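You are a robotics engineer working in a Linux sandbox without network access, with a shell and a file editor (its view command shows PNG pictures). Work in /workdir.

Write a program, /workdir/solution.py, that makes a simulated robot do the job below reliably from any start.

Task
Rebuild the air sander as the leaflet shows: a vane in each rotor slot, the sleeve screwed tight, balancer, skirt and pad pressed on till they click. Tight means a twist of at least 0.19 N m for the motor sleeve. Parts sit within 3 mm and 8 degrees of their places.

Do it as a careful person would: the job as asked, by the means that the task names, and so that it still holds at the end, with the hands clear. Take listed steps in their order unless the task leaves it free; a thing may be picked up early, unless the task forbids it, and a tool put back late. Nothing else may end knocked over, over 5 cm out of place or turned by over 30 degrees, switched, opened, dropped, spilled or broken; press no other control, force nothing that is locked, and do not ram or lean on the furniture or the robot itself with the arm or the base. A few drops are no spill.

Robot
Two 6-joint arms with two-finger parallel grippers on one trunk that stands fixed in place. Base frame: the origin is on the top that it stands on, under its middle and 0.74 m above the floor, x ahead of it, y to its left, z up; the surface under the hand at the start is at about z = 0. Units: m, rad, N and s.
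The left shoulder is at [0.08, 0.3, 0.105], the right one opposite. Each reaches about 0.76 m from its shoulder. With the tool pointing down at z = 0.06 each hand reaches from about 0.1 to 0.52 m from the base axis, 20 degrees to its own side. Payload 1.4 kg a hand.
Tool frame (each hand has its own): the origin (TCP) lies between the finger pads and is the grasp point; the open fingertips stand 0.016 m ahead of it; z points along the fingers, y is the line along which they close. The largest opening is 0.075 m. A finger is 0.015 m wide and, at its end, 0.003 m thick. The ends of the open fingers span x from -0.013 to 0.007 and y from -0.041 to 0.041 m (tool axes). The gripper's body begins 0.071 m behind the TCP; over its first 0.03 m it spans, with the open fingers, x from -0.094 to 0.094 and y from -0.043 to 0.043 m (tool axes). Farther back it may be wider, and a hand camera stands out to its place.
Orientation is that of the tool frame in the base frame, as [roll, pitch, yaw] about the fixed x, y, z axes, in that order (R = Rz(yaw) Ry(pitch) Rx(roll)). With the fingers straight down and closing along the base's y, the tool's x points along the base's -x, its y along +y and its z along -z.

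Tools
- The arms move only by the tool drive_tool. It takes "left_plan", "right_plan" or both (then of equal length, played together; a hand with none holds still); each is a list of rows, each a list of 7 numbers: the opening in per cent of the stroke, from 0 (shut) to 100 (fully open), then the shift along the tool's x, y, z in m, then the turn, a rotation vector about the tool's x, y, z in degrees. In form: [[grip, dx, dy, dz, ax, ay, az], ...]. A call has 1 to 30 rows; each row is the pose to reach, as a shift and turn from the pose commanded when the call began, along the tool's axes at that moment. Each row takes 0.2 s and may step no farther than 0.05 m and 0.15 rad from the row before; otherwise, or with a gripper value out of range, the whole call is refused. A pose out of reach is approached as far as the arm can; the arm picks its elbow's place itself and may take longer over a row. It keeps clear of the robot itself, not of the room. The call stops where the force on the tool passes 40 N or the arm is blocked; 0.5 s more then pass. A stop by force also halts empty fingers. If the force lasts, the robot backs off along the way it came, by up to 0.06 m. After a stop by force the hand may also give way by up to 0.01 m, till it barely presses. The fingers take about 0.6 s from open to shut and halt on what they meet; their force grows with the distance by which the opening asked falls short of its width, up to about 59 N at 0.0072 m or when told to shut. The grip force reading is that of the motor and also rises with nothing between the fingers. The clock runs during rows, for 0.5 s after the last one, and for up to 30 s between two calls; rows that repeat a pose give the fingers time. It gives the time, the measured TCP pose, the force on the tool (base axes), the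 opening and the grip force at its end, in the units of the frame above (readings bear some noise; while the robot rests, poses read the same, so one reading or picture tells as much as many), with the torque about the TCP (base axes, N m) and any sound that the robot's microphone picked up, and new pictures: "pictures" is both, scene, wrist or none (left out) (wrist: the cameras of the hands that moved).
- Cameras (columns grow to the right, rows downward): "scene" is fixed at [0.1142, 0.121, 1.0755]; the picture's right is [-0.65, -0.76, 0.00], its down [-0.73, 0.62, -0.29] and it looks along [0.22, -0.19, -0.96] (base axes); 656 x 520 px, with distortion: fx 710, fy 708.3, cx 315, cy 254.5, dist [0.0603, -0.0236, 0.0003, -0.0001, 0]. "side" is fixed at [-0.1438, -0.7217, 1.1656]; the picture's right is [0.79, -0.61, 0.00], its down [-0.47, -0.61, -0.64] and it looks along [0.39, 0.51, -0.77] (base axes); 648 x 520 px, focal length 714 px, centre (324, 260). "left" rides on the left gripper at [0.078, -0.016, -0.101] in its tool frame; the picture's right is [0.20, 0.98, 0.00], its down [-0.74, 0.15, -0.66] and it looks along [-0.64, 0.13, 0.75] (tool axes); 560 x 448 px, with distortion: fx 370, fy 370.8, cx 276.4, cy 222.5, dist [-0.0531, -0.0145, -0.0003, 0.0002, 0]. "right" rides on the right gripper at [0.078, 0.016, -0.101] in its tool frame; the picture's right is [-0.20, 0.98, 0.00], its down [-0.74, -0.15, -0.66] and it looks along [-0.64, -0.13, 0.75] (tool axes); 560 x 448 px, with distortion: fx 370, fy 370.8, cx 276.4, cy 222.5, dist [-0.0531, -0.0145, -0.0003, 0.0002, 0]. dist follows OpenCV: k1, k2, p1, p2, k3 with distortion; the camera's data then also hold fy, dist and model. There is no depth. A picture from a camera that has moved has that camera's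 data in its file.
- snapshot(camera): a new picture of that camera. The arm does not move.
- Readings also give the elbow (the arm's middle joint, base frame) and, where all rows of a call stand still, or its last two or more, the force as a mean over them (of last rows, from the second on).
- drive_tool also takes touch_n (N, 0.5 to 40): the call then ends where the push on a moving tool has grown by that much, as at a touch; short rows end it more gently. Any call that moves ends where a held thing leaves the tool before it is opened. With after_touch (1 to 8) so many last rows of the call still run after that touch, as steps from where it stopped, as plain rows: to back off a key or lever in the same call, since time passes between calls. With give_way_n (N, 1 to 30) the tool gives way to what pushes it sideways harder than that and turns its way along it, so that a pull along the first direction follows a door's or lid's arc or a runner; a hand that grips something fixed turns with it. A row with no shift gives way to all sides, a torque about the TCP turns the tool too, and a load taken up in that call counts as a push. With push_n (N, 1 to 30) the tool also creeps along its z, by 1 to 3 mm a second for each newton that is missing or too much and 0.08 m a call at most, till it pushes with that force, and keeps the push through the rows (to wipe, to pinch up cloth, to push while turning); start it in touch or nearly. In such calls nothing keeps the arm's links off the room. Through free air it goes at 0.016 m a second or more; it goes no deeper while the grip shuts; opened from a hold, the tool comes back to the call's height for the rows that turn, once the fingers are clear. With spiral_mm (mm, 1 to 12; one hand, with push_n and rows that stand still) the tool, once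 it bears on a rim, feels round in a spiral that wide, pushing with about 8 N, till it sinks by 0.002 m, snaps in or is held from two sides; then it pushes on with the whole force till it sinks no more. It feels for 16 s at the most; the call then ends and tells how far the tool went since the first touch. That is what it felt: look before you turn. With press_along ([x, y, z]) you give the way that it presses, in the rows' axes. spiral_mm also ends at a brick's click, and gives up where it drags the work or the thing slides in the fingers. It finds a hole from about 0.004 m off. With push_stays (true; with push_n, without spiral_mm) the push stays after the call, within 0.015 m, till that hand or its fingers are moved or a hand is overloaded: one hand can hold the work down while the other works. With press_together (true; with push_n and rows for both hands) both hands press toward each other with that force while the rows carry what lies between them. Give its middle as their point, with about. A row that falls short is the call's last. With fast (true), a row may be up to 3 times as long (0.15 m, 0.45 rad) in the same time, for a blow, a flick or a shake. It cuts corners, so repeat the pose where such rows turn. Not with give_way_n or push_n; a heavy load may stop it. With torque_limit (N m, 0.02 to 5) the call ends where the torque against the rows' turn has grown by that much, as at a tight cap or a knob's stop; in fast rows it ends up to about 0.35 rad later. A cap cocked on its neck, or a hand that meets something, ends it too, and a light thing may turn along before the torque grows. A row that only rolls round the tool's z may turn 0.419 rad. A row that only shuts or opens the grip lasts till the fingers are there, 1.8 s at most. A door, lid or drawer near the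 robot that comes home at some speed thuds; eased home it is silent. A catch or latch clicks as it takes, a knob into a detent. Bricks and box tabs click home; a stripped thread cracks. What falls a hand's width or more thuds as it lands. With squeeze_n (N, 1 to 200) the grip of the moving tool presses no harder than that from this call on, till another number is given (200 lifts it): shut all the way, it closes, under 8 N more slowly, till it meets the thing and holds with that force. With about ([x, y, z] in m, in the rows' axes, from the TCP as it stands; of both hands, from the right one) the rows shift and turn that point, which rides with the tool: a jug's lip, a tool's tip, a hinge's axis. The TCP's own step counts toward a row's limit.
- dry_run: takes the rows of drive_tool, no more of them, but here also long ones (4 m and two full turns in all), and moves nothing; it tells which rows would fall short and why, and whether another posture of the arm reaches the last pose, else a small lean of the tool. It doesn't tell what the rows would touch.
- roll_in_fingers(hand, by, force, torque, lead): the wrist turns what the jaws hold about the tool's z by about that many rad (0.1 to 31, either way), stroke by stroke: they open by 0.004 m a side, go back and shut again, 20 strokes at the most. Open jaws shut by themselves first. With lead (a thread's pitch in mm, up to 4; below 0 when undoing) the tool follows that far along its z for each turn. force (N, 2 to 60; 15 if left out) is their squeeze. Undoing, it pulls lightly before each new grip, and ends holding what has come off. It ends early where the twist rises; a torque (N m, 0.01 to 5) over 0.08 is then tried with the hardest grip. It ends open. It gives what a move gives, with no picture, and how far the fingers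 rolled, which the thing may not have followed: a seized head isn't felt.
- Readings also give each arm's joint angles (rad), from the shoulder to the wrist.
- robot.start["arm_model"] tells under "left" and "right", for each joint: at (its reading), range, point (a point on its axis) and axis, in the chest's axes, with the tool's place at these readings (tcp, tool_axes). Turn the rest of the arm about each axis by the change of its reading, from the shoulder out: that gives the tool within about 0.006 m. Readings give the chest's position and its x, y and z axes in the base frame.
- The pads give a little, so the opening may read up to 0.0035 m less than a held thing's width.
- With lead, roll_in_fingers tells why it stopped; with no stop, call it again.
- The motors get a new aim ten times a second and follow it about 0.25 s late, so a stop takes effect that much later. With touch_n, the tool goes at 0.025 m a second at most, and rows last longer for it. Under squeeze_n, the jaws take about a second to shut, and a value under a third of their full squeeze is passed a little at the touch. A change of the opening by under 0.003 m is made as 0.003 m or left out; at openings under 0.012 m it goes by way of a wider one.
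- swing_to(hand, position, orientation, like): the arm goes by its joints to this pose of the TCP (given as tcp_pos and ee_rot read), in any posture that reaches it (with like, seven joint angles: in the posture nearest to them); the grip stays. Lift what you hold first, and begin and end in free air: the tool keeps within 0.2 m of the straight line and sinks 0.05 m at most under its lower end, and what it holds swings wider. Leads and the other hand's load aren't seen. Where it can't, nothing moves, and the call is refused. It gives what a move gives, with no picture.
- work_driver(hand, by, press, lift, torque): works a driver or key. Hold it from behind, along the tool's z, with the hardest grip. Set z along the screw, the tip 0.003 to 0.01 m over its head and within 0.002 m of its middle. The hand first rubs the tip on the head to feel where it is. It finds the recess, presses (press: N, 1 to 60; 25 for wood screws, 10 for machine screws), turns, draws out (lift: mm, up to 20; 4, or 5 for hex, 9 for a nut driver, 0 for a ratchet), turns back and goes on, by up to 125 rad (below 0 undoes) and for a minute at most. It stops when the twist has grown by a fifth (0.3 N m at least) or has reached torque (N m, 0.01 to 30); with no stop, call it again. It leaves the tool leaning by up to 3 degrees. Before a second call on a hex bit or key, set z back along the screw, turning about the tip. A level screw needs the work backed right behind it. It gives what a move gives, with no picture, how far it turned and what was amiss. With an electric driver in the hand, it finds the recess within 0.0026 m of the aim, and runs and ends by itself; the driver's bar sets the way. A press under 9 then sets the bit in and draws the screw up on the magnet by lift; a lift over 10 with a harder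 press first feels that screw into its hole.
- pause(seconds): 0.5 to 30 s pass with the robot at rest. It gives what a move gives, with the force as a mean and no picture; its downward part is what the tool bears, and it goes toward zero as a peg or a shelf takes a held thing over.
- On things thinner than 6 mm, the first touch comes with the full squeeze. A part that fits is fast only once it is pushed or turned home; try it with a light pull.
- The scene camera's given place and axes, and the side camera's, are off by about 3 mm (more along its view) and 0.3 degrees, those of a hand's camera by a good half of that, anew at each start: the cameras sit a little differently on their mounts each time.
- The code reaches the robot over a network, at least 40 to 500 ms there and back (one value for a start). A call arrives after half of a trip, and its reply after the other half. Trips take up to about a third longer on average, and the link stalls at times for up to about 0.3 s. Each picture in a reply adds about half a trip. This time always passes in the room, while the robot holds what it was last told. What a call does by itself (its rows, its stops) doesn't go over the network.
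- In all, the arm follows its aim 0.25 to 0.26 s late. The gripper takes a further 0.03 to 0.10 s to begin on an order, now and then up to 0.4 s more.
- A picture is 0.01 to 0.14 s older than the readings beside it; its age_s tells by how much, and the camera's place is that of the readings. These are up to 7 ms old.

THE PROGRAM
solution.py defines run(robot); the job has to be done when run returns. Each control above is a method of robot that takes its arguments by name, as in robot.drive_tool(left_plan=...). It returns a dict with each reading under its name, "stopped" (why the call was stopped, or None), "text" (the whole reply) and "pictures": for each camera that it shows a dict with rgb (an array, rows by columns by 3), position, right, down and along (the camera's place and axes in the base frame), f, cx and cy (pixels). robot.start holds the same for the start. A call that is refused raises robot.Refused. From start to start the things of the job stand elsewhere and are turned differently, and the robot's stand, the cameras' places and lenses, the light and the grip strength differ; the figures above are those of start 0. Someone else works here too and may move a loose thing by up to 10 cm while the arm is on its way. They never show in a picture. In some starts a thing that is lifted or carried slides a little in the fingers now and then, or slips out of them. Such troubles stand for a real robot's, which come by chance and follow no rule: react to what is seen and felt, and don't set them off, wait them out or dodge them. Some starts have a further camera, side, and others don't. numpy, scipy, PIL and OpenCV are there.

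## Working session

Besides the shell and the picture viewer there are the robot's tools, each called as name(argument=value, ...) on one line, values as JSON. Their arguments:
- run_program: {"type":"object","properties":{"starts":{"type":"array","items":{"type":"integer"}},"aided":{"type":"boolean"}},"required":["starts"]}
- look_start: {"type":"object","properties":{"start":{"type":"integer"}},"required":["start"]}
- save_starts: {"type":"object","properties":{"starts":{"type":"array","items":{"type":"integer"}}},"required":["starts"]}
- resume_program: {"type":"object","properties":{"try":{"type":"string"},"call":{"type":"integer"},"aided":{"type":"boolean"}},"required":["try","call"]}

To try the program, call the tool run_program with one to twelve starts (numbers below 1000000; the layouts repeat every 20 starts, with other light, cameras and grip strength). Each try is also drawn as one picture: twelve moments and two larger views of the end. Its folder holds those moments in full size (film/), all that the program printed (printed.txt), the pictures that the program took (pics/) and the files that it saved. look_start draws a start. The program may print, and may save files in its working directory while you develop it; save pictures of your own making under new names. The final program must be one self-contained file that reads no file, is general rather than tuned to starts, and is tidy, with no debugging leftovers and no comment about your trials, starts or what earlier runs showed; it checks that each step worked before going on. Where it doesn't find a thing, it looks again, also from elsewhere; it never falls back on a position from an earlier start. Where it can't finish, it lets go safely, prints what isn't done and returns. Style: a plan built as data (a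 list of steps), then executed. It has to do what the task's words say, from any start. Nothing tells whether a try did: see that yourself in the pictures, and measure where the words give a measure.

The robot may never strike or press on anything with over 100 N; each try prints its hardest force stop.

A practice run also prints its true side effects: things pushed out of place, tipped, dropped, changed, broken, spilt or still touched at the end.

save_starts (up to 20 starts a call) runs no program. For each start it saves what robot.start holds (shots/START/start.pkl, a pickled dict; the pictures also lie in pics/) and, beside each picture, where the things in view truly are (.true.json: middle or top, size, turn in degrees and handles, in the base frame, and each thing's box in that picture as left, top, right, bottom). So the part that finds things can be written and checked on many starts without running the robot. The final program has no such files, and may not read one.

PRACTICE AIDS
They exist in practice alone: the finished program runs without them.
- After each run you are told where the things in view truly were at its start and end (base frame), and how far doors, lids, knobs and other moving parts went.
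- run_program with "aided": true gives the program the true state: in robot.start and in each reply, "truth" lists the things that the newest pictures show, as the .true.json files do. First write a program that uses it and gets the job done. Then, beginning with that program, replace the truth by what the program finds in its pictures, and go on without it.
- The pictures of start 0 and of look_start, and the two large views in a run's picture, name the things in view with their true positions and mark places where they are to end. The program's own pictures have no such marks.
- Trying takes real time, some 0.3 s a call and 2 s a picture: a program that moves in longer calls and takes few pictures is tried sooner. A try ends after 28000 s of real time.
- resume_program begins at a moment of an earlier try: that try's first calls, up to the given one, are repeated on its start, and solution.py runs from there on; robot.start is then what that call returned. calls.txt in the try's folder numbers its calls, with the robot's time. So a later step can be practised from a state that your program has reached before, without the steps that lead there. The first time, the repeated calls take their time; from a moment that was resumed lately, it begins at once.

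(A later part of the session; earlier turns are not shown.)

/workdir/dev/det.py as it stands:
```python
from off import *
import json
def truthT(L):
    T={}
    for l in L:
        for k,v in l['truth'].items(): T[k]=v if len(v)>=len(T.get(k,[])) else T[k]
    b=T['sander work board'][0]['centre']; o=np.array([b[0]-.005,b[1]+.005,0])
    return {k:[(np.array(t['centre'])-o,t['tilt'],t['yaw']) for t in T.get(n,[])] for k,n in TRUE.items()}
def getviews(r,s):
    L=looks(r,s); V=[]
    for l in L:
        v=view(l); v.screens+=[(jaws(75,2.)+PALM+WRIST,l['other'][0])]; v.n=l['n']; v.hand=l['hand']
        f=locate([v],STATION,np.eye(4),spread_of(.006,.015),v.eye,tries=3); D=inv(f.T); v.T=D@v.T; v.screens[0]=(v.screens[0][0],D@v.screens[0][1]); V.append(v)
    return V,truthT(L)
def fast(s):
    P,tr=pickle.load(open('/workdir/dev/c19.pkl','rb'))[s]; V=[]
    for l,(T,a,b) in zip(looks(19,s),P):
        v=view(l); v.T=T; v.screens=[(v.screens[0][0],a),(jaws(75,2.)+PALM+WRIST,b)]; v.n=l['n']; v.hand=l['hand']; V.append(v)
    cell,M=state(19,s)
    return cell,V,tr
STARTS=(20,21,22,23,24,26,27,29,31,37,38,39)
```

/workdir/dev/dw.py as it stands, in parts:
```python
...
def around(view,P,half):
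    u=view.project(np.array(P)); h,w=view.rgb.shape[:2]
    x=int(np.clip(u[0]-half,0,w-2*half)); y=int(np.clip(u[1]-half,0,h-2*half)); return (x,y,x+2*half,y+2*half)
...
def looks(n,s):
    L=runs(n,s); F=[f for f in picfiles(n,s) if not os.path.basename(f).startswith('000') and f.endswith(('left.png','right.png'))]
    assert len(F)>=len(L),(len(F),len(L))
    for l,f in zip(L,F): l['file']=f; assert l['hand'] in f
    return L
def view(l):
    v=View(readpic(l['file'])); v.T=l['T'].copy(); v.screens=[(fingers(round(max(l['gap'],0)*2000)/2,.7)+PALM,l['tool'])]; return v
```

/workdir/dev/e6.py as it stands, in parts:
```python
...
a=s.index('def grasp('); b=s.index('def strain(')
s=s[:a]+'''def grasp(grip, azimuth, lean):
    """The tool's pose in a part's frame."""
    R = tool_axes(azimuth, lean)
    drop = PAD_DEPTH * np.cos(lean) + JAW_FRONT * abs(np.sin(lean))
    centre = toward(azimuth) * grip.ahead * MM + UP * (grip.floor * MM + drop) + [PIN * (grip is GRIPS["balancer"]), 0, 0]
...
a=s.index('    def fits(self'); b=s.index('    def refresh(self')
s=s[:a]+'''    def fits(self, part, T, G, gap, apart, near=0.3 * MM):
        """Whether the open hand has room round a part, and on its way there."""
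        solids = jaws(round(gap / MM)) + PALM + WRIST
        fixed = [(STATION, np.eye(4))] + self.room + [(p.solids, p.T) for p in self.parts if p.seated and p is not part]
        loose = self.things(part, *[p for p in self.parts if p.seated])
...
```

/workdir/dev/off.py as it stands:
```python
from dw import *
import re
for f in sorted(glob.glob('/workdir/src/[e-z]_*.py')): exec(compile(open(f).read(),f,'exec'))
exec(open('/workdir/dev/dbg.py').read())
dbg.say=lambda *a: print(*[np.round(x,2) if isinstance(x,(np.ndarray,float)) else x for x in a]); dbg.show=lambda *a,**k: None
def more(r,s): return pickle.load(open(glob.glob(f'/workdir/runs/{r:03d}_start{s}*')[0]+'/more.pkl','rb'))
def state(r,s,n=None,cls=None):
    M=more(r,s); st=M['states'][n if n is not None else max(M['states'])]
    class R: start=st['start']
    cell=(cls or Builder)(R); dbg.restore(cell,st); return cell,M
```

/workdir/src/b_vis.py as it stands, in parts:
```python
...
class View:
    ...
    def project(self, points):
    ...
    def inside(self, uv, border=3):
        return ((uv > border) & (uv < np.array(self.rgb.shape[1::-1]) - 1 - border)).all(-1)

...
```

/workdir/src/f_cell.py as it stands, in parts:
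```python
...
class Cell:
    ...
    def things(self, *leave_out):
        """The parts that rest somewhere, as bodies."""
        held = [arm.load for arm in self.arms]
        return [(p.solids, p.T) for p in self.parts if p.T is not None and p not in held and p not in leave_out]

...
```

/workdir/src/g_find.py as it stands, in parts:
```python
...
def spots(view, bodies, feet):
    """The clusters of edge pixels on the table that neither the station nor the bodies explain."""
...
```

View /workdir/runs/025_start48/film.png

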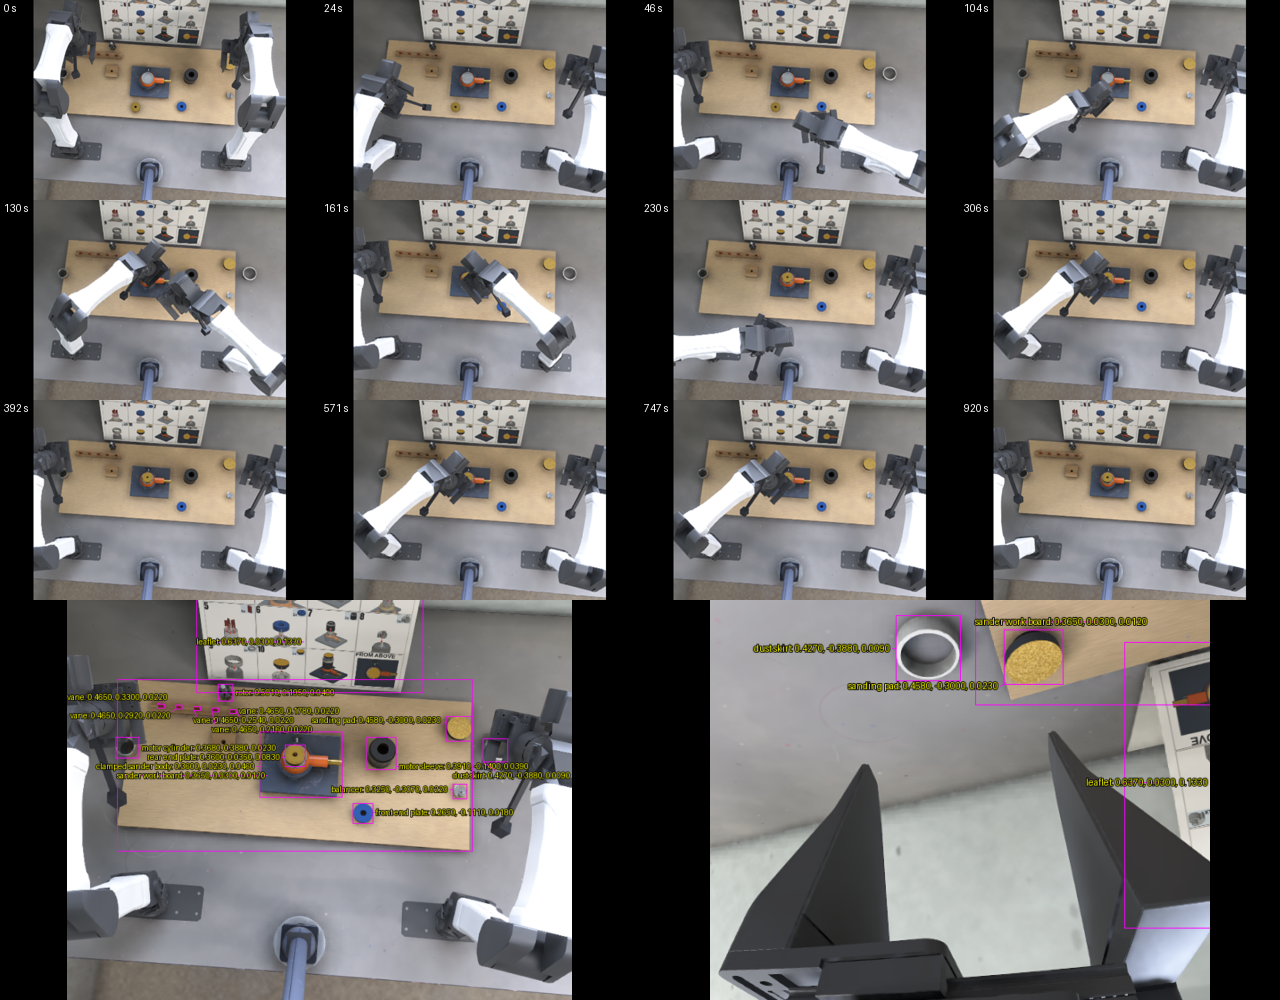

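```bash
cd /workdir/dev; for s in 43 44 45 50 51 56 58 59; do echo "== $s"; grep -h "press\|seen\|STEP 1[123]\|heard" ../runs/025_start$s/log.txt | awk '/STEP 11/{f=1} f' | sed 's/\[[0-9]* [0-9]*s\]//; s/  */ /g; s/! drive_tool None//; s/real.*//' | cut -c1-70 | awk '{ if ($1=="press") printf " %s:%s(%s", $2,$3,$6; else if ($1=="===") printf "\n%s ", $6; else printf " %s", $0 }' ; echo; done; cat ../runs/025_start44/printed.txt | tail -5
```

```text
== 43

balancer   seen [ 1. 0.76 1.06 -18.13 35.39 -16.92] 4:0.33(8.4] 8:-0.37(12.6]   ['heard: snap'] 12:-1.98(15.9]
skirt   seen [ 0.28 0.11 1.56 -12.16 24.63 -15.99] 4:0.55(12.7] 8:0.04(14.0] 12:-1.17(17.6]   ['heard: snap'] 16:-2.17(18.7]
pad   seen [ 1.16 1.22 1.21 -12.11 11.13 2.28] 4:0.63(9.8] 8:-0.37(14.3] 12:-1.38(17.1]   ['heard: snap'] 16:-2.09(18.5]
== 44

balancer   seen [ 0.67 0.98 1.28 -0.1 -10.55 -16.26] 4:0.31(9.6] 8:-0.51(14.6]   ['heard: snap'] 12:-2.53(18.3]
skirt   seen [ 0.05 0.19 2.51 -56.22 -32.53 106.86] 4:0.99(13.2] 8:-0.05(14.7] 12:-0.5(17.4] 16:-3.0(19.9] 20:-8.0(21.9] 24:-8.51(28.8] 28:-9.34(31.5] 32:-10.37(36.8]  seen [ -0.1 0.24 1.71 -22.87 17.19 13.32] 4:0.88(6.4] 8:0.32(11.2] 12:-1.23(18.9] 16:-2.0(19.4]   ['heard: snap'] 20:-5.61(21.5]
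pad   seen [ 1.29 2.33 1.47 -19.4 17.07 -3.77] 4:1.13(7.8] 8:-0.04(14.9] 12:-1.13(14.3]   ['heard: snap'] 16:-2.61(16.2]
== 45

balancer   seen [ 0.6 0.43 1.3 -0.86 6.39 27.38] 4:0.46(8.4] 8:-0.82(14.8]   ['heard: snap'] 12:-2.49(15.2]
skirt   seen [ 0.3 0.44 1.47 -13.01 7.93 5.72] 4:0.82(8.6] 8:0.21(14.4] 12:-0.64(16.6]   ['heard: snap'] 16:-3.09(19.4]
pad   seen [ 0.56 1.33 5.61 -15.88 6.39 7.41]   ['heard: snap'] 4:-0.54(10.0]
== 50

balancer   seen [ 0.62 0.88 7.75 -16.79 -1.8 53.88]   ['heard: snap'] 4:-0.35(11.3]
skirt   seen [ 0.29 0.32 5.86 -18.82 -2.39 61.07] 4:0.74(12.5] 8:0.03(15.4] 12:-1.62(16.5] 16:-3.22(20.1]   ['heard: snap'] 20:-5.43(20.0]
pad   seen [ 1.61 1.87 1.12 -16.45 9.91 5.74] 4:0.79(7.2] 8:-0.11(10.0] 12:-1.71(15.7]   ['heard: snap'] 16:-4.41(20.3]
== 51

balancer   seen [ 0.12 0.61 1.6 -16.61 27.83 -4.22] 4:0.81(12.8] 8:-0.02(12.9]   ['heard: snap'] 12:-1.67(17.8]
skirt   seen [ -0.05 0.25 5.37 -33.49 -9.09 71.34] 4:0.49(12.8] 8:-0.24(14.9]   ['heard: snap'] 12:-2.28(17.0]
pad   seen [ 1.98 1.84 4.96 -12.33 -4.51 24.46] 4:0.17(13.1] 8:-0.55(13.3] 12:-1.98(18.8]   ['heard: snap'] 16:-3.5(18.3]
== 56

balancer   seen [ 0.79 0.48 1.08 0.76 16.25 -32.29] 4:0.16(12.4] 8:-0.71(15.3]   ['heard: snap'] 12:-2.79(17.2]
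skirt   seen [ 0.28 -0.11 1.95 -32.96 9.12 25.29] 4:0.74(12.0] 8:-0.23(14.5] 12:-1.41(15.4]   ['heard: snap'] 16:-3.96(19.8]
pad   seen [ 1.5 1.07 0.21 -28.22 10.5 -7.07] 4:-0.88(2.2] 8:-1.79(10.6] 12:-3.44(12.1] 16:-4.72(16.9]   ['heard: snap'] 20:-7.79(19.5]
== 58

balancer   seen [ 0.26 0.56 1.56 -35.62 2.21 57.56] 4:0.58(12.7] 8:-0.64(13.9]   ['heard: snap'] 12:-2.2(15.3]
skirt   seen [ 0.67 0.31 6.28 -16.03 1.32 16.82] 4:0.97(10.2] 8:0.11(11.5] 12:-1.07(15.5]   ['heard: snap'] 16:-2.73(19.0]
pad   seen [ 1.3 1.79 1.27 -22.94 -1.23 43.65] 4:0.62(13.0] 8:-0.88(14.6] 12:-2.36(14.1]   ['heard: snap'] 16:-3.45(17.0]
== 59

balancer   seen [ 0.64 0.52 0.86 -39.18 16.23 7.8 ] 4:0.4(7.5] 8:-0.22(16.3]   ['heard: snap'] 12:-1.47(15.5]
skirt   seen [ -0.04 0.11 1.75 -27.78 20.56 13.05] 4:1.29(9.1] 8:0.76(12.1] 12:0.03(16.5]   ['heard: snap'] 16:-1.25(20.0]
pad   seen [ 1.33 1.84 1.31 -28.05 9.95 36.53] 4:0.93(9.6] 8:0.18(15.6] 12:-0.68(17.3]   ['heard: snap'] 16:-2.14(20.5]
failure None at 13
real 3167
```

```bash
cd /workdir/dev; cat d3.py; cat dw.py | head -40; ls ../runs/025_start48/pics | head -20
```

```text
from det import *
say=dbg.say; dbg.say=lambda *a:None
for s in map(int,sys.argv[1:]):
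    cell,V,tr=fast(s); t0=time.time(); dbg.conf=[]; dbg.fits=[]; cell.find_leaflet(V); cell.identify_vanes(V); print([round(f['quality'],2) for f in dbg.fits])
    P=[p for p in cell.parts if p.kind!='vane']; cell.identify(V); cell.identify(V); out=[]
    for p in P:
        t=tr[p.kind][0]; e=lambda T: np.linalg.norm(p.middle(T)-t[0])*1e3
        C=[(c[0],c[1],e(c[3])) for c in dbg.conf if c[2] is p]; k=lambda c:c[0]*c[1]
        good=max([c for c in C if c[2]<8],key=k,default=(0,0,0)); bad=max([c for c in C if c[2]>20],key=k,default=(0,0,0))
        out.append(f"{p.kind[:4]} %.0f/%.0f "%(k(good)**.5*100,max(k(bad),0)**.5*100)+(f"e{e(p.T):.0f}" if p.T is not None else 'MISSING'))
    print(s,' | '.join(out),f'{time.time()-t0:.0f}s',flush=True)
    print(cell.room[1][1][:3,3]*1e3,pickle.load(open(f"/tmp/found{s}.pkl","rb"))[1][:3,3]*1e3,len(cell.room)); (([p.T for p in cell.parts],cell.room[1][1]),open(f'/tmp/found{s}.pkl','wb'))
import resource; print('MB',resource.getrusage(0).ru_maxrss//1024)
import sys,time,pickle
for f in ('a_base','b_vis','c_models','d_chain'): exec(open(f'/workdir/src/{f}.py').read())
from mont import *
np.set_printoptions(precision=3,suppress=True,linewidth=190)
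def rpy(a): return Rotation.from_euler('xyz',a).as_matrix()
def meas(r,h): return pose(rpy(r[h+'_ee_rot']),r[h+'_tcp_pos'])
def draw(view,things,f=2,crop=None,flipit=True,others=()):
    x0,y0,x1,y1=crop if crop is not None else (0,0,view.rgb.shape[1],view.rgb.shape[0])
    im=cv2.resize(view.rgb[y0:y1,x0:x1],None,fx=f,fy=f,interpolation=cv2.INTER_CUBIC)
    for i,(s,T) in enumerate(things):
        p,uv,n=view.outline(s,T,[t for j,t in enumerate(things) if j!=i]+list(others))
        for u in uv:
            c=((u-[x0,y0]+.5)*f-.5)*16
            cv2.circle(im,(int(c[0]),int(c[1])),int(16*min(1.3,.6*f)),[(0,255,0),(255,0,255),(0,255,255),(255,255,0)][i%4],-1,cv2.LINE_AA,4)
    return im[::-1,::-1].copy() if flipit else im
def around(view,P,half):
    u=view.project(np.array(P)); h,w=view.rgb.shape[:2]
    x=int(np.clip(u[0]-half,0,w-2*half)); y=int(np.clip(u[1]-half,0,h-2*half)); return (x,y,x+2*half,y+2*half)
def fitmount(d,h):
    v=View(d['pictures'][h]); v.T=MOUNT[h].copy(); v.screens=[(PALM,np.eye(4))]
    F=locate([v],fingers(round(d[h+'_finger_gap']*1000,1)),np.eye(4),spread_of(.0017,.003),v.eye.copy())
    return inv(F.T)@MOUNT[h]
def origin(rec):
    for n,k,r in rec:
        for t in (r or {}).get('truth',[]):
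            if t['name']=='sander work board': return shift(t['centre'][0]-.005,t['centre'][1]+.005,0)
import json
def picfiles(n,s):
    return sorted(glob.glob(f'/workdir/runs/{n:03d}_start{s}/pics/*.png'),key=lambda f:int(os.path.basename(f).split('_')[0]))
def readpic(f):
    d=json.load(open(f[:-4]+'.json')); d['rgb']=cv2.imread(f)[...,::-1].copy(); return d
def looks(n,s):
    L=runs(n,s); F=[f for f in picfiles(n,s) if not os.path.basename(f).startswith('000') and f.endswith(('left.png','right.png'))]
    assert len(F)>=len(L),(len(F),len(L))
    for l,f in zip(L,F): l['file']=f; assert l['hand'] in f
    return L
def view(l):
    v=View(readpic(l['file'])); v.T=l['T'].copy(); v.screens=[(fingers(round(max(l['gap'],0)*2000)/2,.7)+PALM,l['tool'])]; return v
000_left.json
000_left.png
000_right.json
000_right.png
000_scene.json
000_scene.png
000_side.json
000_side.png
003_scene.json
003_scene.png
006_left.json
006_left.png
008_left.json
008_left.png
011_left.json
011_left.png
013_left.json
013_left.png
016_left.json
016_left.png
```

```bash
cd /workdir/dev; export OMP_NUM_THREADS=1 OPENBLAS_NUM_THREADS=1; cat det.py; cat mont.py; cat > d9.py <<'E'
from off import *
cell,M=state(25,48,35); L=looks(25,48)[:15]; ims=[]
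P=np.array([.141,.16,.04])
for l in L:
    v=view(l)
    if v.inside(v.project(P),-10):
        im=v.rgb.copy()
        for uv,c in spots(v,cell.things()+cell.room[1:],[a.foot for a in cell.arms]): im[uv[:,1],uv[:,0]]=(0,255,0)
        x0,y0,x1,y1=around(v,P,80); ims.append(cv2.resize(im[y0:y1,x0:x1][::-1,::-1],None,fx=2.4,fy=2.4,interpolation=cv2.INTER_CUBIC))
print(len(ims))
while len(ims)%4: ims.append(ims[0]*0)
cv2.imwrite('../v/a.png',np.vstack([np.hstack(ims[i:i+4]) for i in range(0,len(ims),4)])[...,::-1])
E
python3 d9.py
```

```text
from off import *
import json
def truthT(L):
    T={}
    for l in L:
        for k,v in l['truth'].items(): T[k]=v if len(v)>=len(T.get(k,[])) else T[k]
    b=T['sander work board'][0]['centre']; o=np.array([b[0]-.005,b[1]+.005,0])
    return {k:[(np.array(t['centre'])-o,t['tilt'],t['yaw']) for t in T.get(n,[])] for k,n in TRUE.items()}
def getviews(r,s):
    L=looks(r,s); V=[]
    for l in L:
        v=view(l); v.screens+=[(jaws(75,2.)+PALM+WRIST,l['other'][0])]; v.n=l['n']; v.hand=l['hand']
        f=locate([v],STATION,np.eye(4),spread_of(.006,.015),v.eye,tries=3); D=inv(f.T); v.T=D@v.T; v.screens[0]=(v.screens[0][0],D@v.screens[0][1]); V.append(v)
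    return V,truthT(L)
def fast(s):
    P,tr=pickle.load(open('/workdir/dev/c19.pkl','rb'))[s]; V=[]
    for l,(T,a,b) in zip(looks(19,s),P):
        v=view(l); v.T=T; v.screens=[(v.screens[0][0],a),(jaws(75,2.)+PALM+WRIST,b)]; v.n=l['n']; v.hand=l['hand']; V.append(v)
    cell,M=state(19,s)
    return cell,V,tr
STARTS=(20,21,22,23,24,26,27,29,31,37,38,39)
import pickle, numpy as np, cv2, sys
def load(s): return pickle.load(open(f'/workdir/shots/{s}/start.pkl','rb'))
def save(name,img): cv2.imwrite(f'/workdir/v/{name}.png', img[...,::-1] if img.ndim==3 else img)
def grid(ims,n):
    h=max(i.shape[0] for i in ims); w=max(i.shape[1] for i in ims)
    r=(len(ims)+n-1)//n
    out=np.zeros((r*h,n*w,3),np.uint8)
    for k,i in enumerate(ims):
        if i.ndim==2: i=np.dstack([i]*3)
        out[(k//n)*h:(k//n)*h+i.shape[0],(k%n)*w:(k%n)*w+i.shape[1]]=i
    return out
import glob,os
def run(n): return pickle.load(open(glob.glob(f'/workdir/runs/{int(n):03d}_*/**/log.pkl',recursive=True)[0],'rb'))
def pics(rec): return [(i,c,p) for i,(n,k,r) in enumerate(rec) if r and 'pictures' in r for c,p in r['pictures'].items()]
def up(im,f=2): return cv2.resize(im,None,fx=f,fy=f,interpolation=cv2.INTER_CUBIC)
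def runs(n,s): return pickle.load(open(glob.glob(f'/workdir/runs/{int(n):03d}_start{s}/log.pkl')[0],'rb'))
def flip(p): return p['rgb'][::-1,::-1].copy()
def plot(series,w=500,h=260,title='',dots=True):
    im=np.full((h,w,3),255,np.uint8); X=np.concatenate([s[0] for s in series]); Y=np.concatenate([s[1] for s in series])
    x0,x1,y0,y1=X.min(),X.max()+1e-9,Y.min(),Y.max()+1e-9
    for (x,y),c in zip(series,[(200,0,0),(0,0,200),(0,150,0),(200,120,0),(150,0,150),(0,150,150)]*5):
        p=np.c_[(np.array(x)-x0)/(x1-x0)*(w-20)+10,h-10-(np.array(y)-y0)/(y1-y0)*(h-35)].astype(np.int32)
        cv2.polylines(im,[p],False,c,1,cv2.LINE_AA)
        if dots:
            for a in p: cv2.circle(im,tuple(map(int,a)),2,c,-1)
    cv2.putText(im,f'{title} x {x0:.3g}..{x1:.3g} y {y0:.3g}..{y1:.3g}',(5,15),0,.45,(0,0,0),1,cv2.LINE_AA); cv2.rectangle(im,(0,0),(w-1,h-1),(0,0,0))
    return im
9
```

View /workdir/v/a.png

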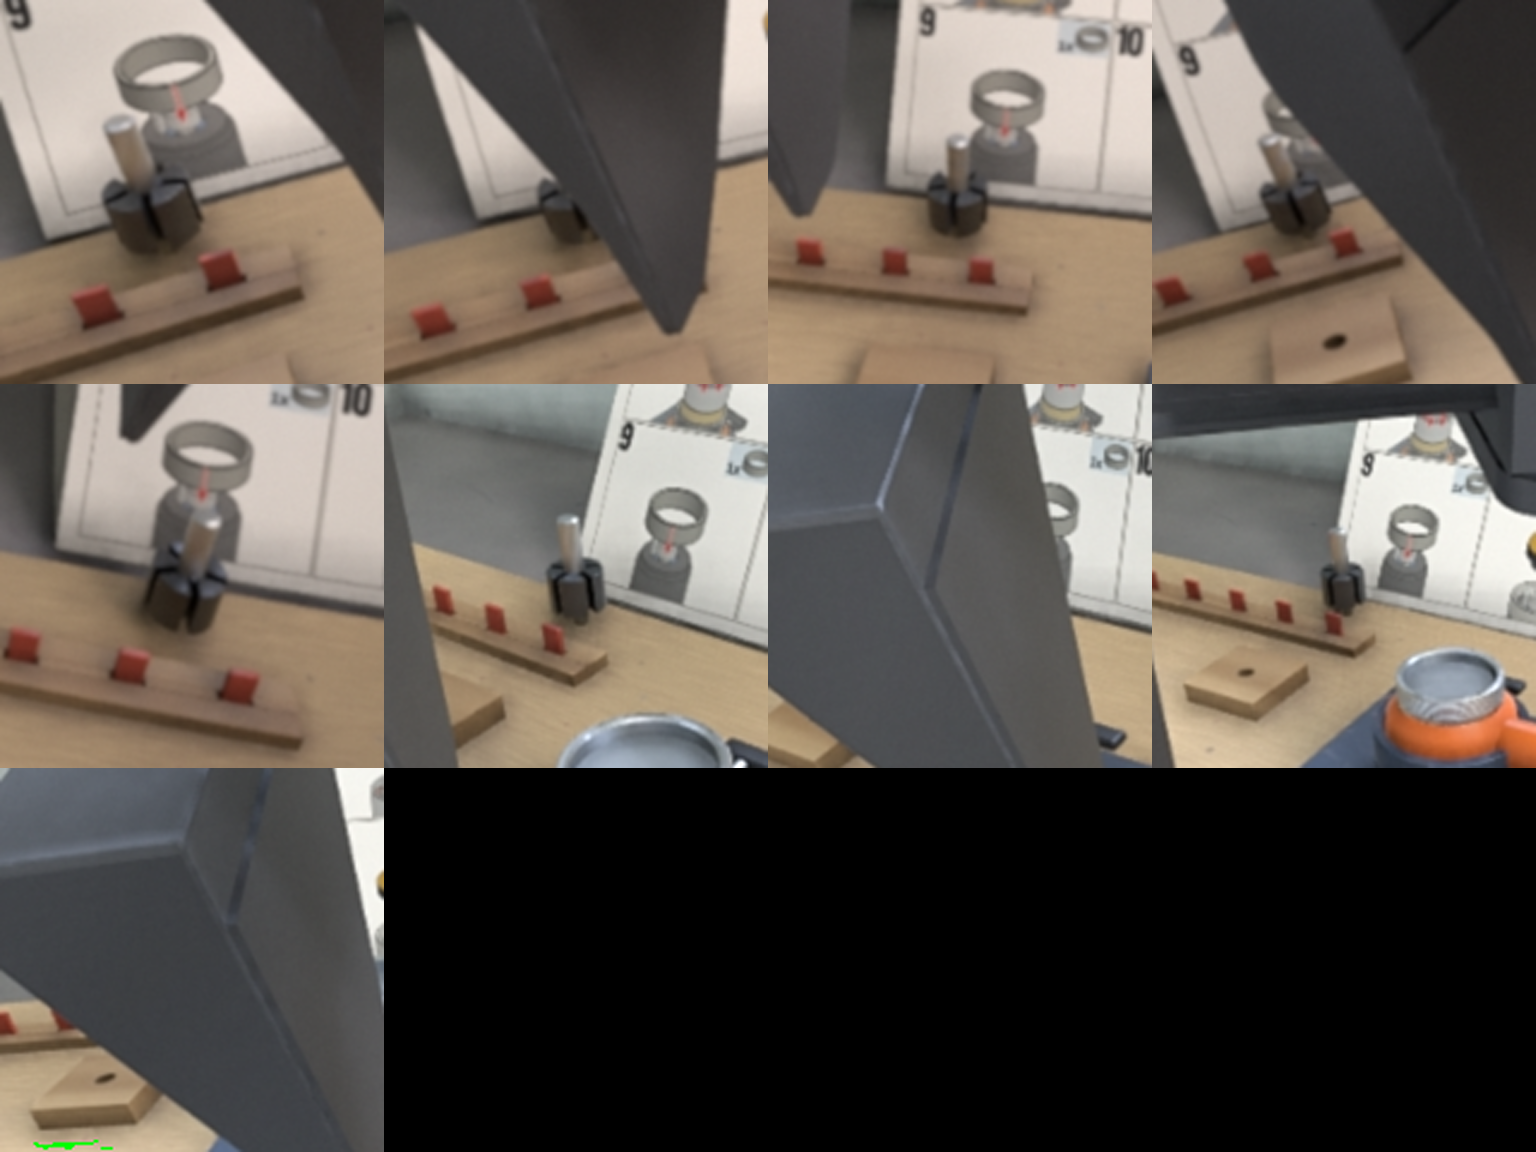

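```bash
cd /workdir/dev; ./lg 25 56 196 222 'step|look' | grep -v "step \|look " | head -30; echo; ./lg 25 58 34 40 ; echo; ./lg 25 58 176 200 'step ' | grep -v "look " | head -40
```

```text
[196 289s] fit cylinder q=0.57 n=169 at [ 0.17 -0.15 89.82] up [-0.09 -0.72] yaw -46.7 d [-0.03 -0.11 0.1 -3.22 0.95 0.01]
[196 289s] seen [ -0.02 -0.53 1.12 12.52 -1.33 -29.89]
[200 293s] fit cylinder q=0.61 n=270 at [ 0. -0.15 89.15] up [ 0.27 -0.31] yaw -46.7 d [-0.13 -0.59 0.45 5.49 4.79 -0.06]
[200 293s] sits? cylinder [0.18 0.53 0.45] 0.42 False
[200 293s] === mark 200 STEP 3 vane real 967
[200 293s] plan vane left direct lean 33 4.6 0.02 [ 0.02 0.56 1.46 1.11 0.98 -1.54] [ 0.53 -0.04 1.89 0.76 1.34 -0.32]
[203 300s] fit vane q=0.61 n=39 at [105.35 143.26 11.46] up [-0.27 -0.08] yaw -86.5 d [ 0.31 0.25 -0.54 1.33 -4.83 60.58]
[203 300s] sight vane 0.54 0 1
[205 302s] fit vane q=0.26 n=22 at [106.2 143.06 12.31] up [-0.12 -0.04] yaw -86.4 d [ 0.87 -0.19 0.85 -0.76 2.65 2.28]
[205 302s] FAILED the vane is not where it was
[205 302s] === mark 205 failed real 985
[208 306s] plan vane left direct lean 33 5.03 0.02 [-0.07 0.58 1.43 1.18 0.98 -1.65] [ 0.54 -0.04 1.89 0.75 1.34 -0.32]
[211 309s] fit vane q=0.62 n=39 at [105.3 181.26 11.46] up [-0.29 -0.02] yaw -88.4 d [ 0.25 0.25 -0.54 0.33 -5.01 28.56]
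[211 309s] sight vane 0.55 0 1
[213 311s] fit vane q=0.58 n=39 at [105.48 181.15 11.43] up [-0.35 -0.04] yaw -88.2 d [ 0.16 -0.11 -0.03 0.24 -1.14 3.55]
[219 318s] fit vane q=0.58 n=39 at [105.45 181.01 11.37] up [-0.42 -0.05] yaw -87.9 d [-0.05 -0.14 -0.06 0.2 -1.2 4.74]
[221 320s] shut vane 2.0 21.1

[36 94s] sight rear plate 0.58 0 4
[36 94s] FAILED the left arm cannot reach there
[36 94s] === mark 36 failed real 507
[38 98s] sits? rear plate [ 81.25 236.24 61.89] 0.79 False
[38 98s] plan rear plate left direct lean 22 2.96 0.02 [ 0.05 -0.56 2.55 0.87 1.26 -0.92] [0.84 0.12 1.79 0.79 1.57 0.09]

[177 332s] fit cylinder q=0.57 n=196 at [-0.18 0.72 94.24] up [-0.02 -0.3 ] yaw -105.2 d [-0.14 0.1 0.09 1.85 1.14 -0.01]
[177 332s] fit rear plate q=0.74 n=97 at [-0.33 0.49 74.95] up [ 1.3 -0.19] yaw 14.8 d [-0.1 -0.02 0.14 -1.32 -0.87 0.43]
[177 332s] align [ 0.22 0.28 0.27 -5.16 0.31 3.12]
[178 336s] sunk -0.66 [-5.67 26.82 -6.7 -0.53 -2.59 2.95]
[180 336s] fit cylinder q=0.57 n=194 at [ 0.09 0.65 88.61] up [ 0.88 -1.13] yaw -105.1 d [-0.01 0.05 -0.23 4.38 5.85 -0.02]
[180 336s] seen [ 0.05 0.21 -0.09 19.77 15.41 -2.28]
[184 341s] fit cylinder q=0.67 n=292 at [-0.63 -0.56 90.26] up [-2.46 -2.4 ] yaw -105.1 d [ -1.14 -1.45 1.54 41.93 -42.92 -0.18]
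[184 341s] sits? cylinder [0.67 1. 1.56] 3.44 False
[184 341s] FAILED the cylinder does not sit right
[184 341s] === mark 184 failed real 1011
[187 347s] sits? cylinder [0.67 1. 1.56] 3.44 False
[187 347s] plan cylinder left direct lean 22 3.16 0.02 [0.86 0.12 1.74 0.85 1.64 0.09] [0.83 0.11 1.75 0.84 1.57 0.08]
[190 351s] fit cylinder q=0.67 n=159 at [-0.51 -0.85 89.98] up [-2.1 -2.34] yaw -105.1 d [ 0.19 -0.28 -0.27 -1.17 6.17 1.49]
[190 351s] sight cylinder 0.65 0 1
[192 353s] fit cylinder q=0.60 n=159 at [-0.38 -0.86 89.56] up [-1.09 -2.66] yaw -105.1 d [ 0.33 -0.07 -0.43 5.58 17.61 0.96]
[195 357s] fit cylinder q=0.59 n=159 at [-0.47 -0.66 89.7 ] up [-0.77 -2.7 ] yaw -105.1 d [-0.03 0.2 0.15 0.7 5.57 0.28]
[197 361s] shut cylinder 38.9 56.4
[199 364s] fit cylinder q=0.65 n=140 at [ 2.29 1.64 143.95] up [ 0.01 -3.04] yaw -104.6 d [ 0.61 0.22 -0.72 0.51 5.32 0.36]
[199 364s] hold [ 5.46 0.51 23.63] gap 38.9
```

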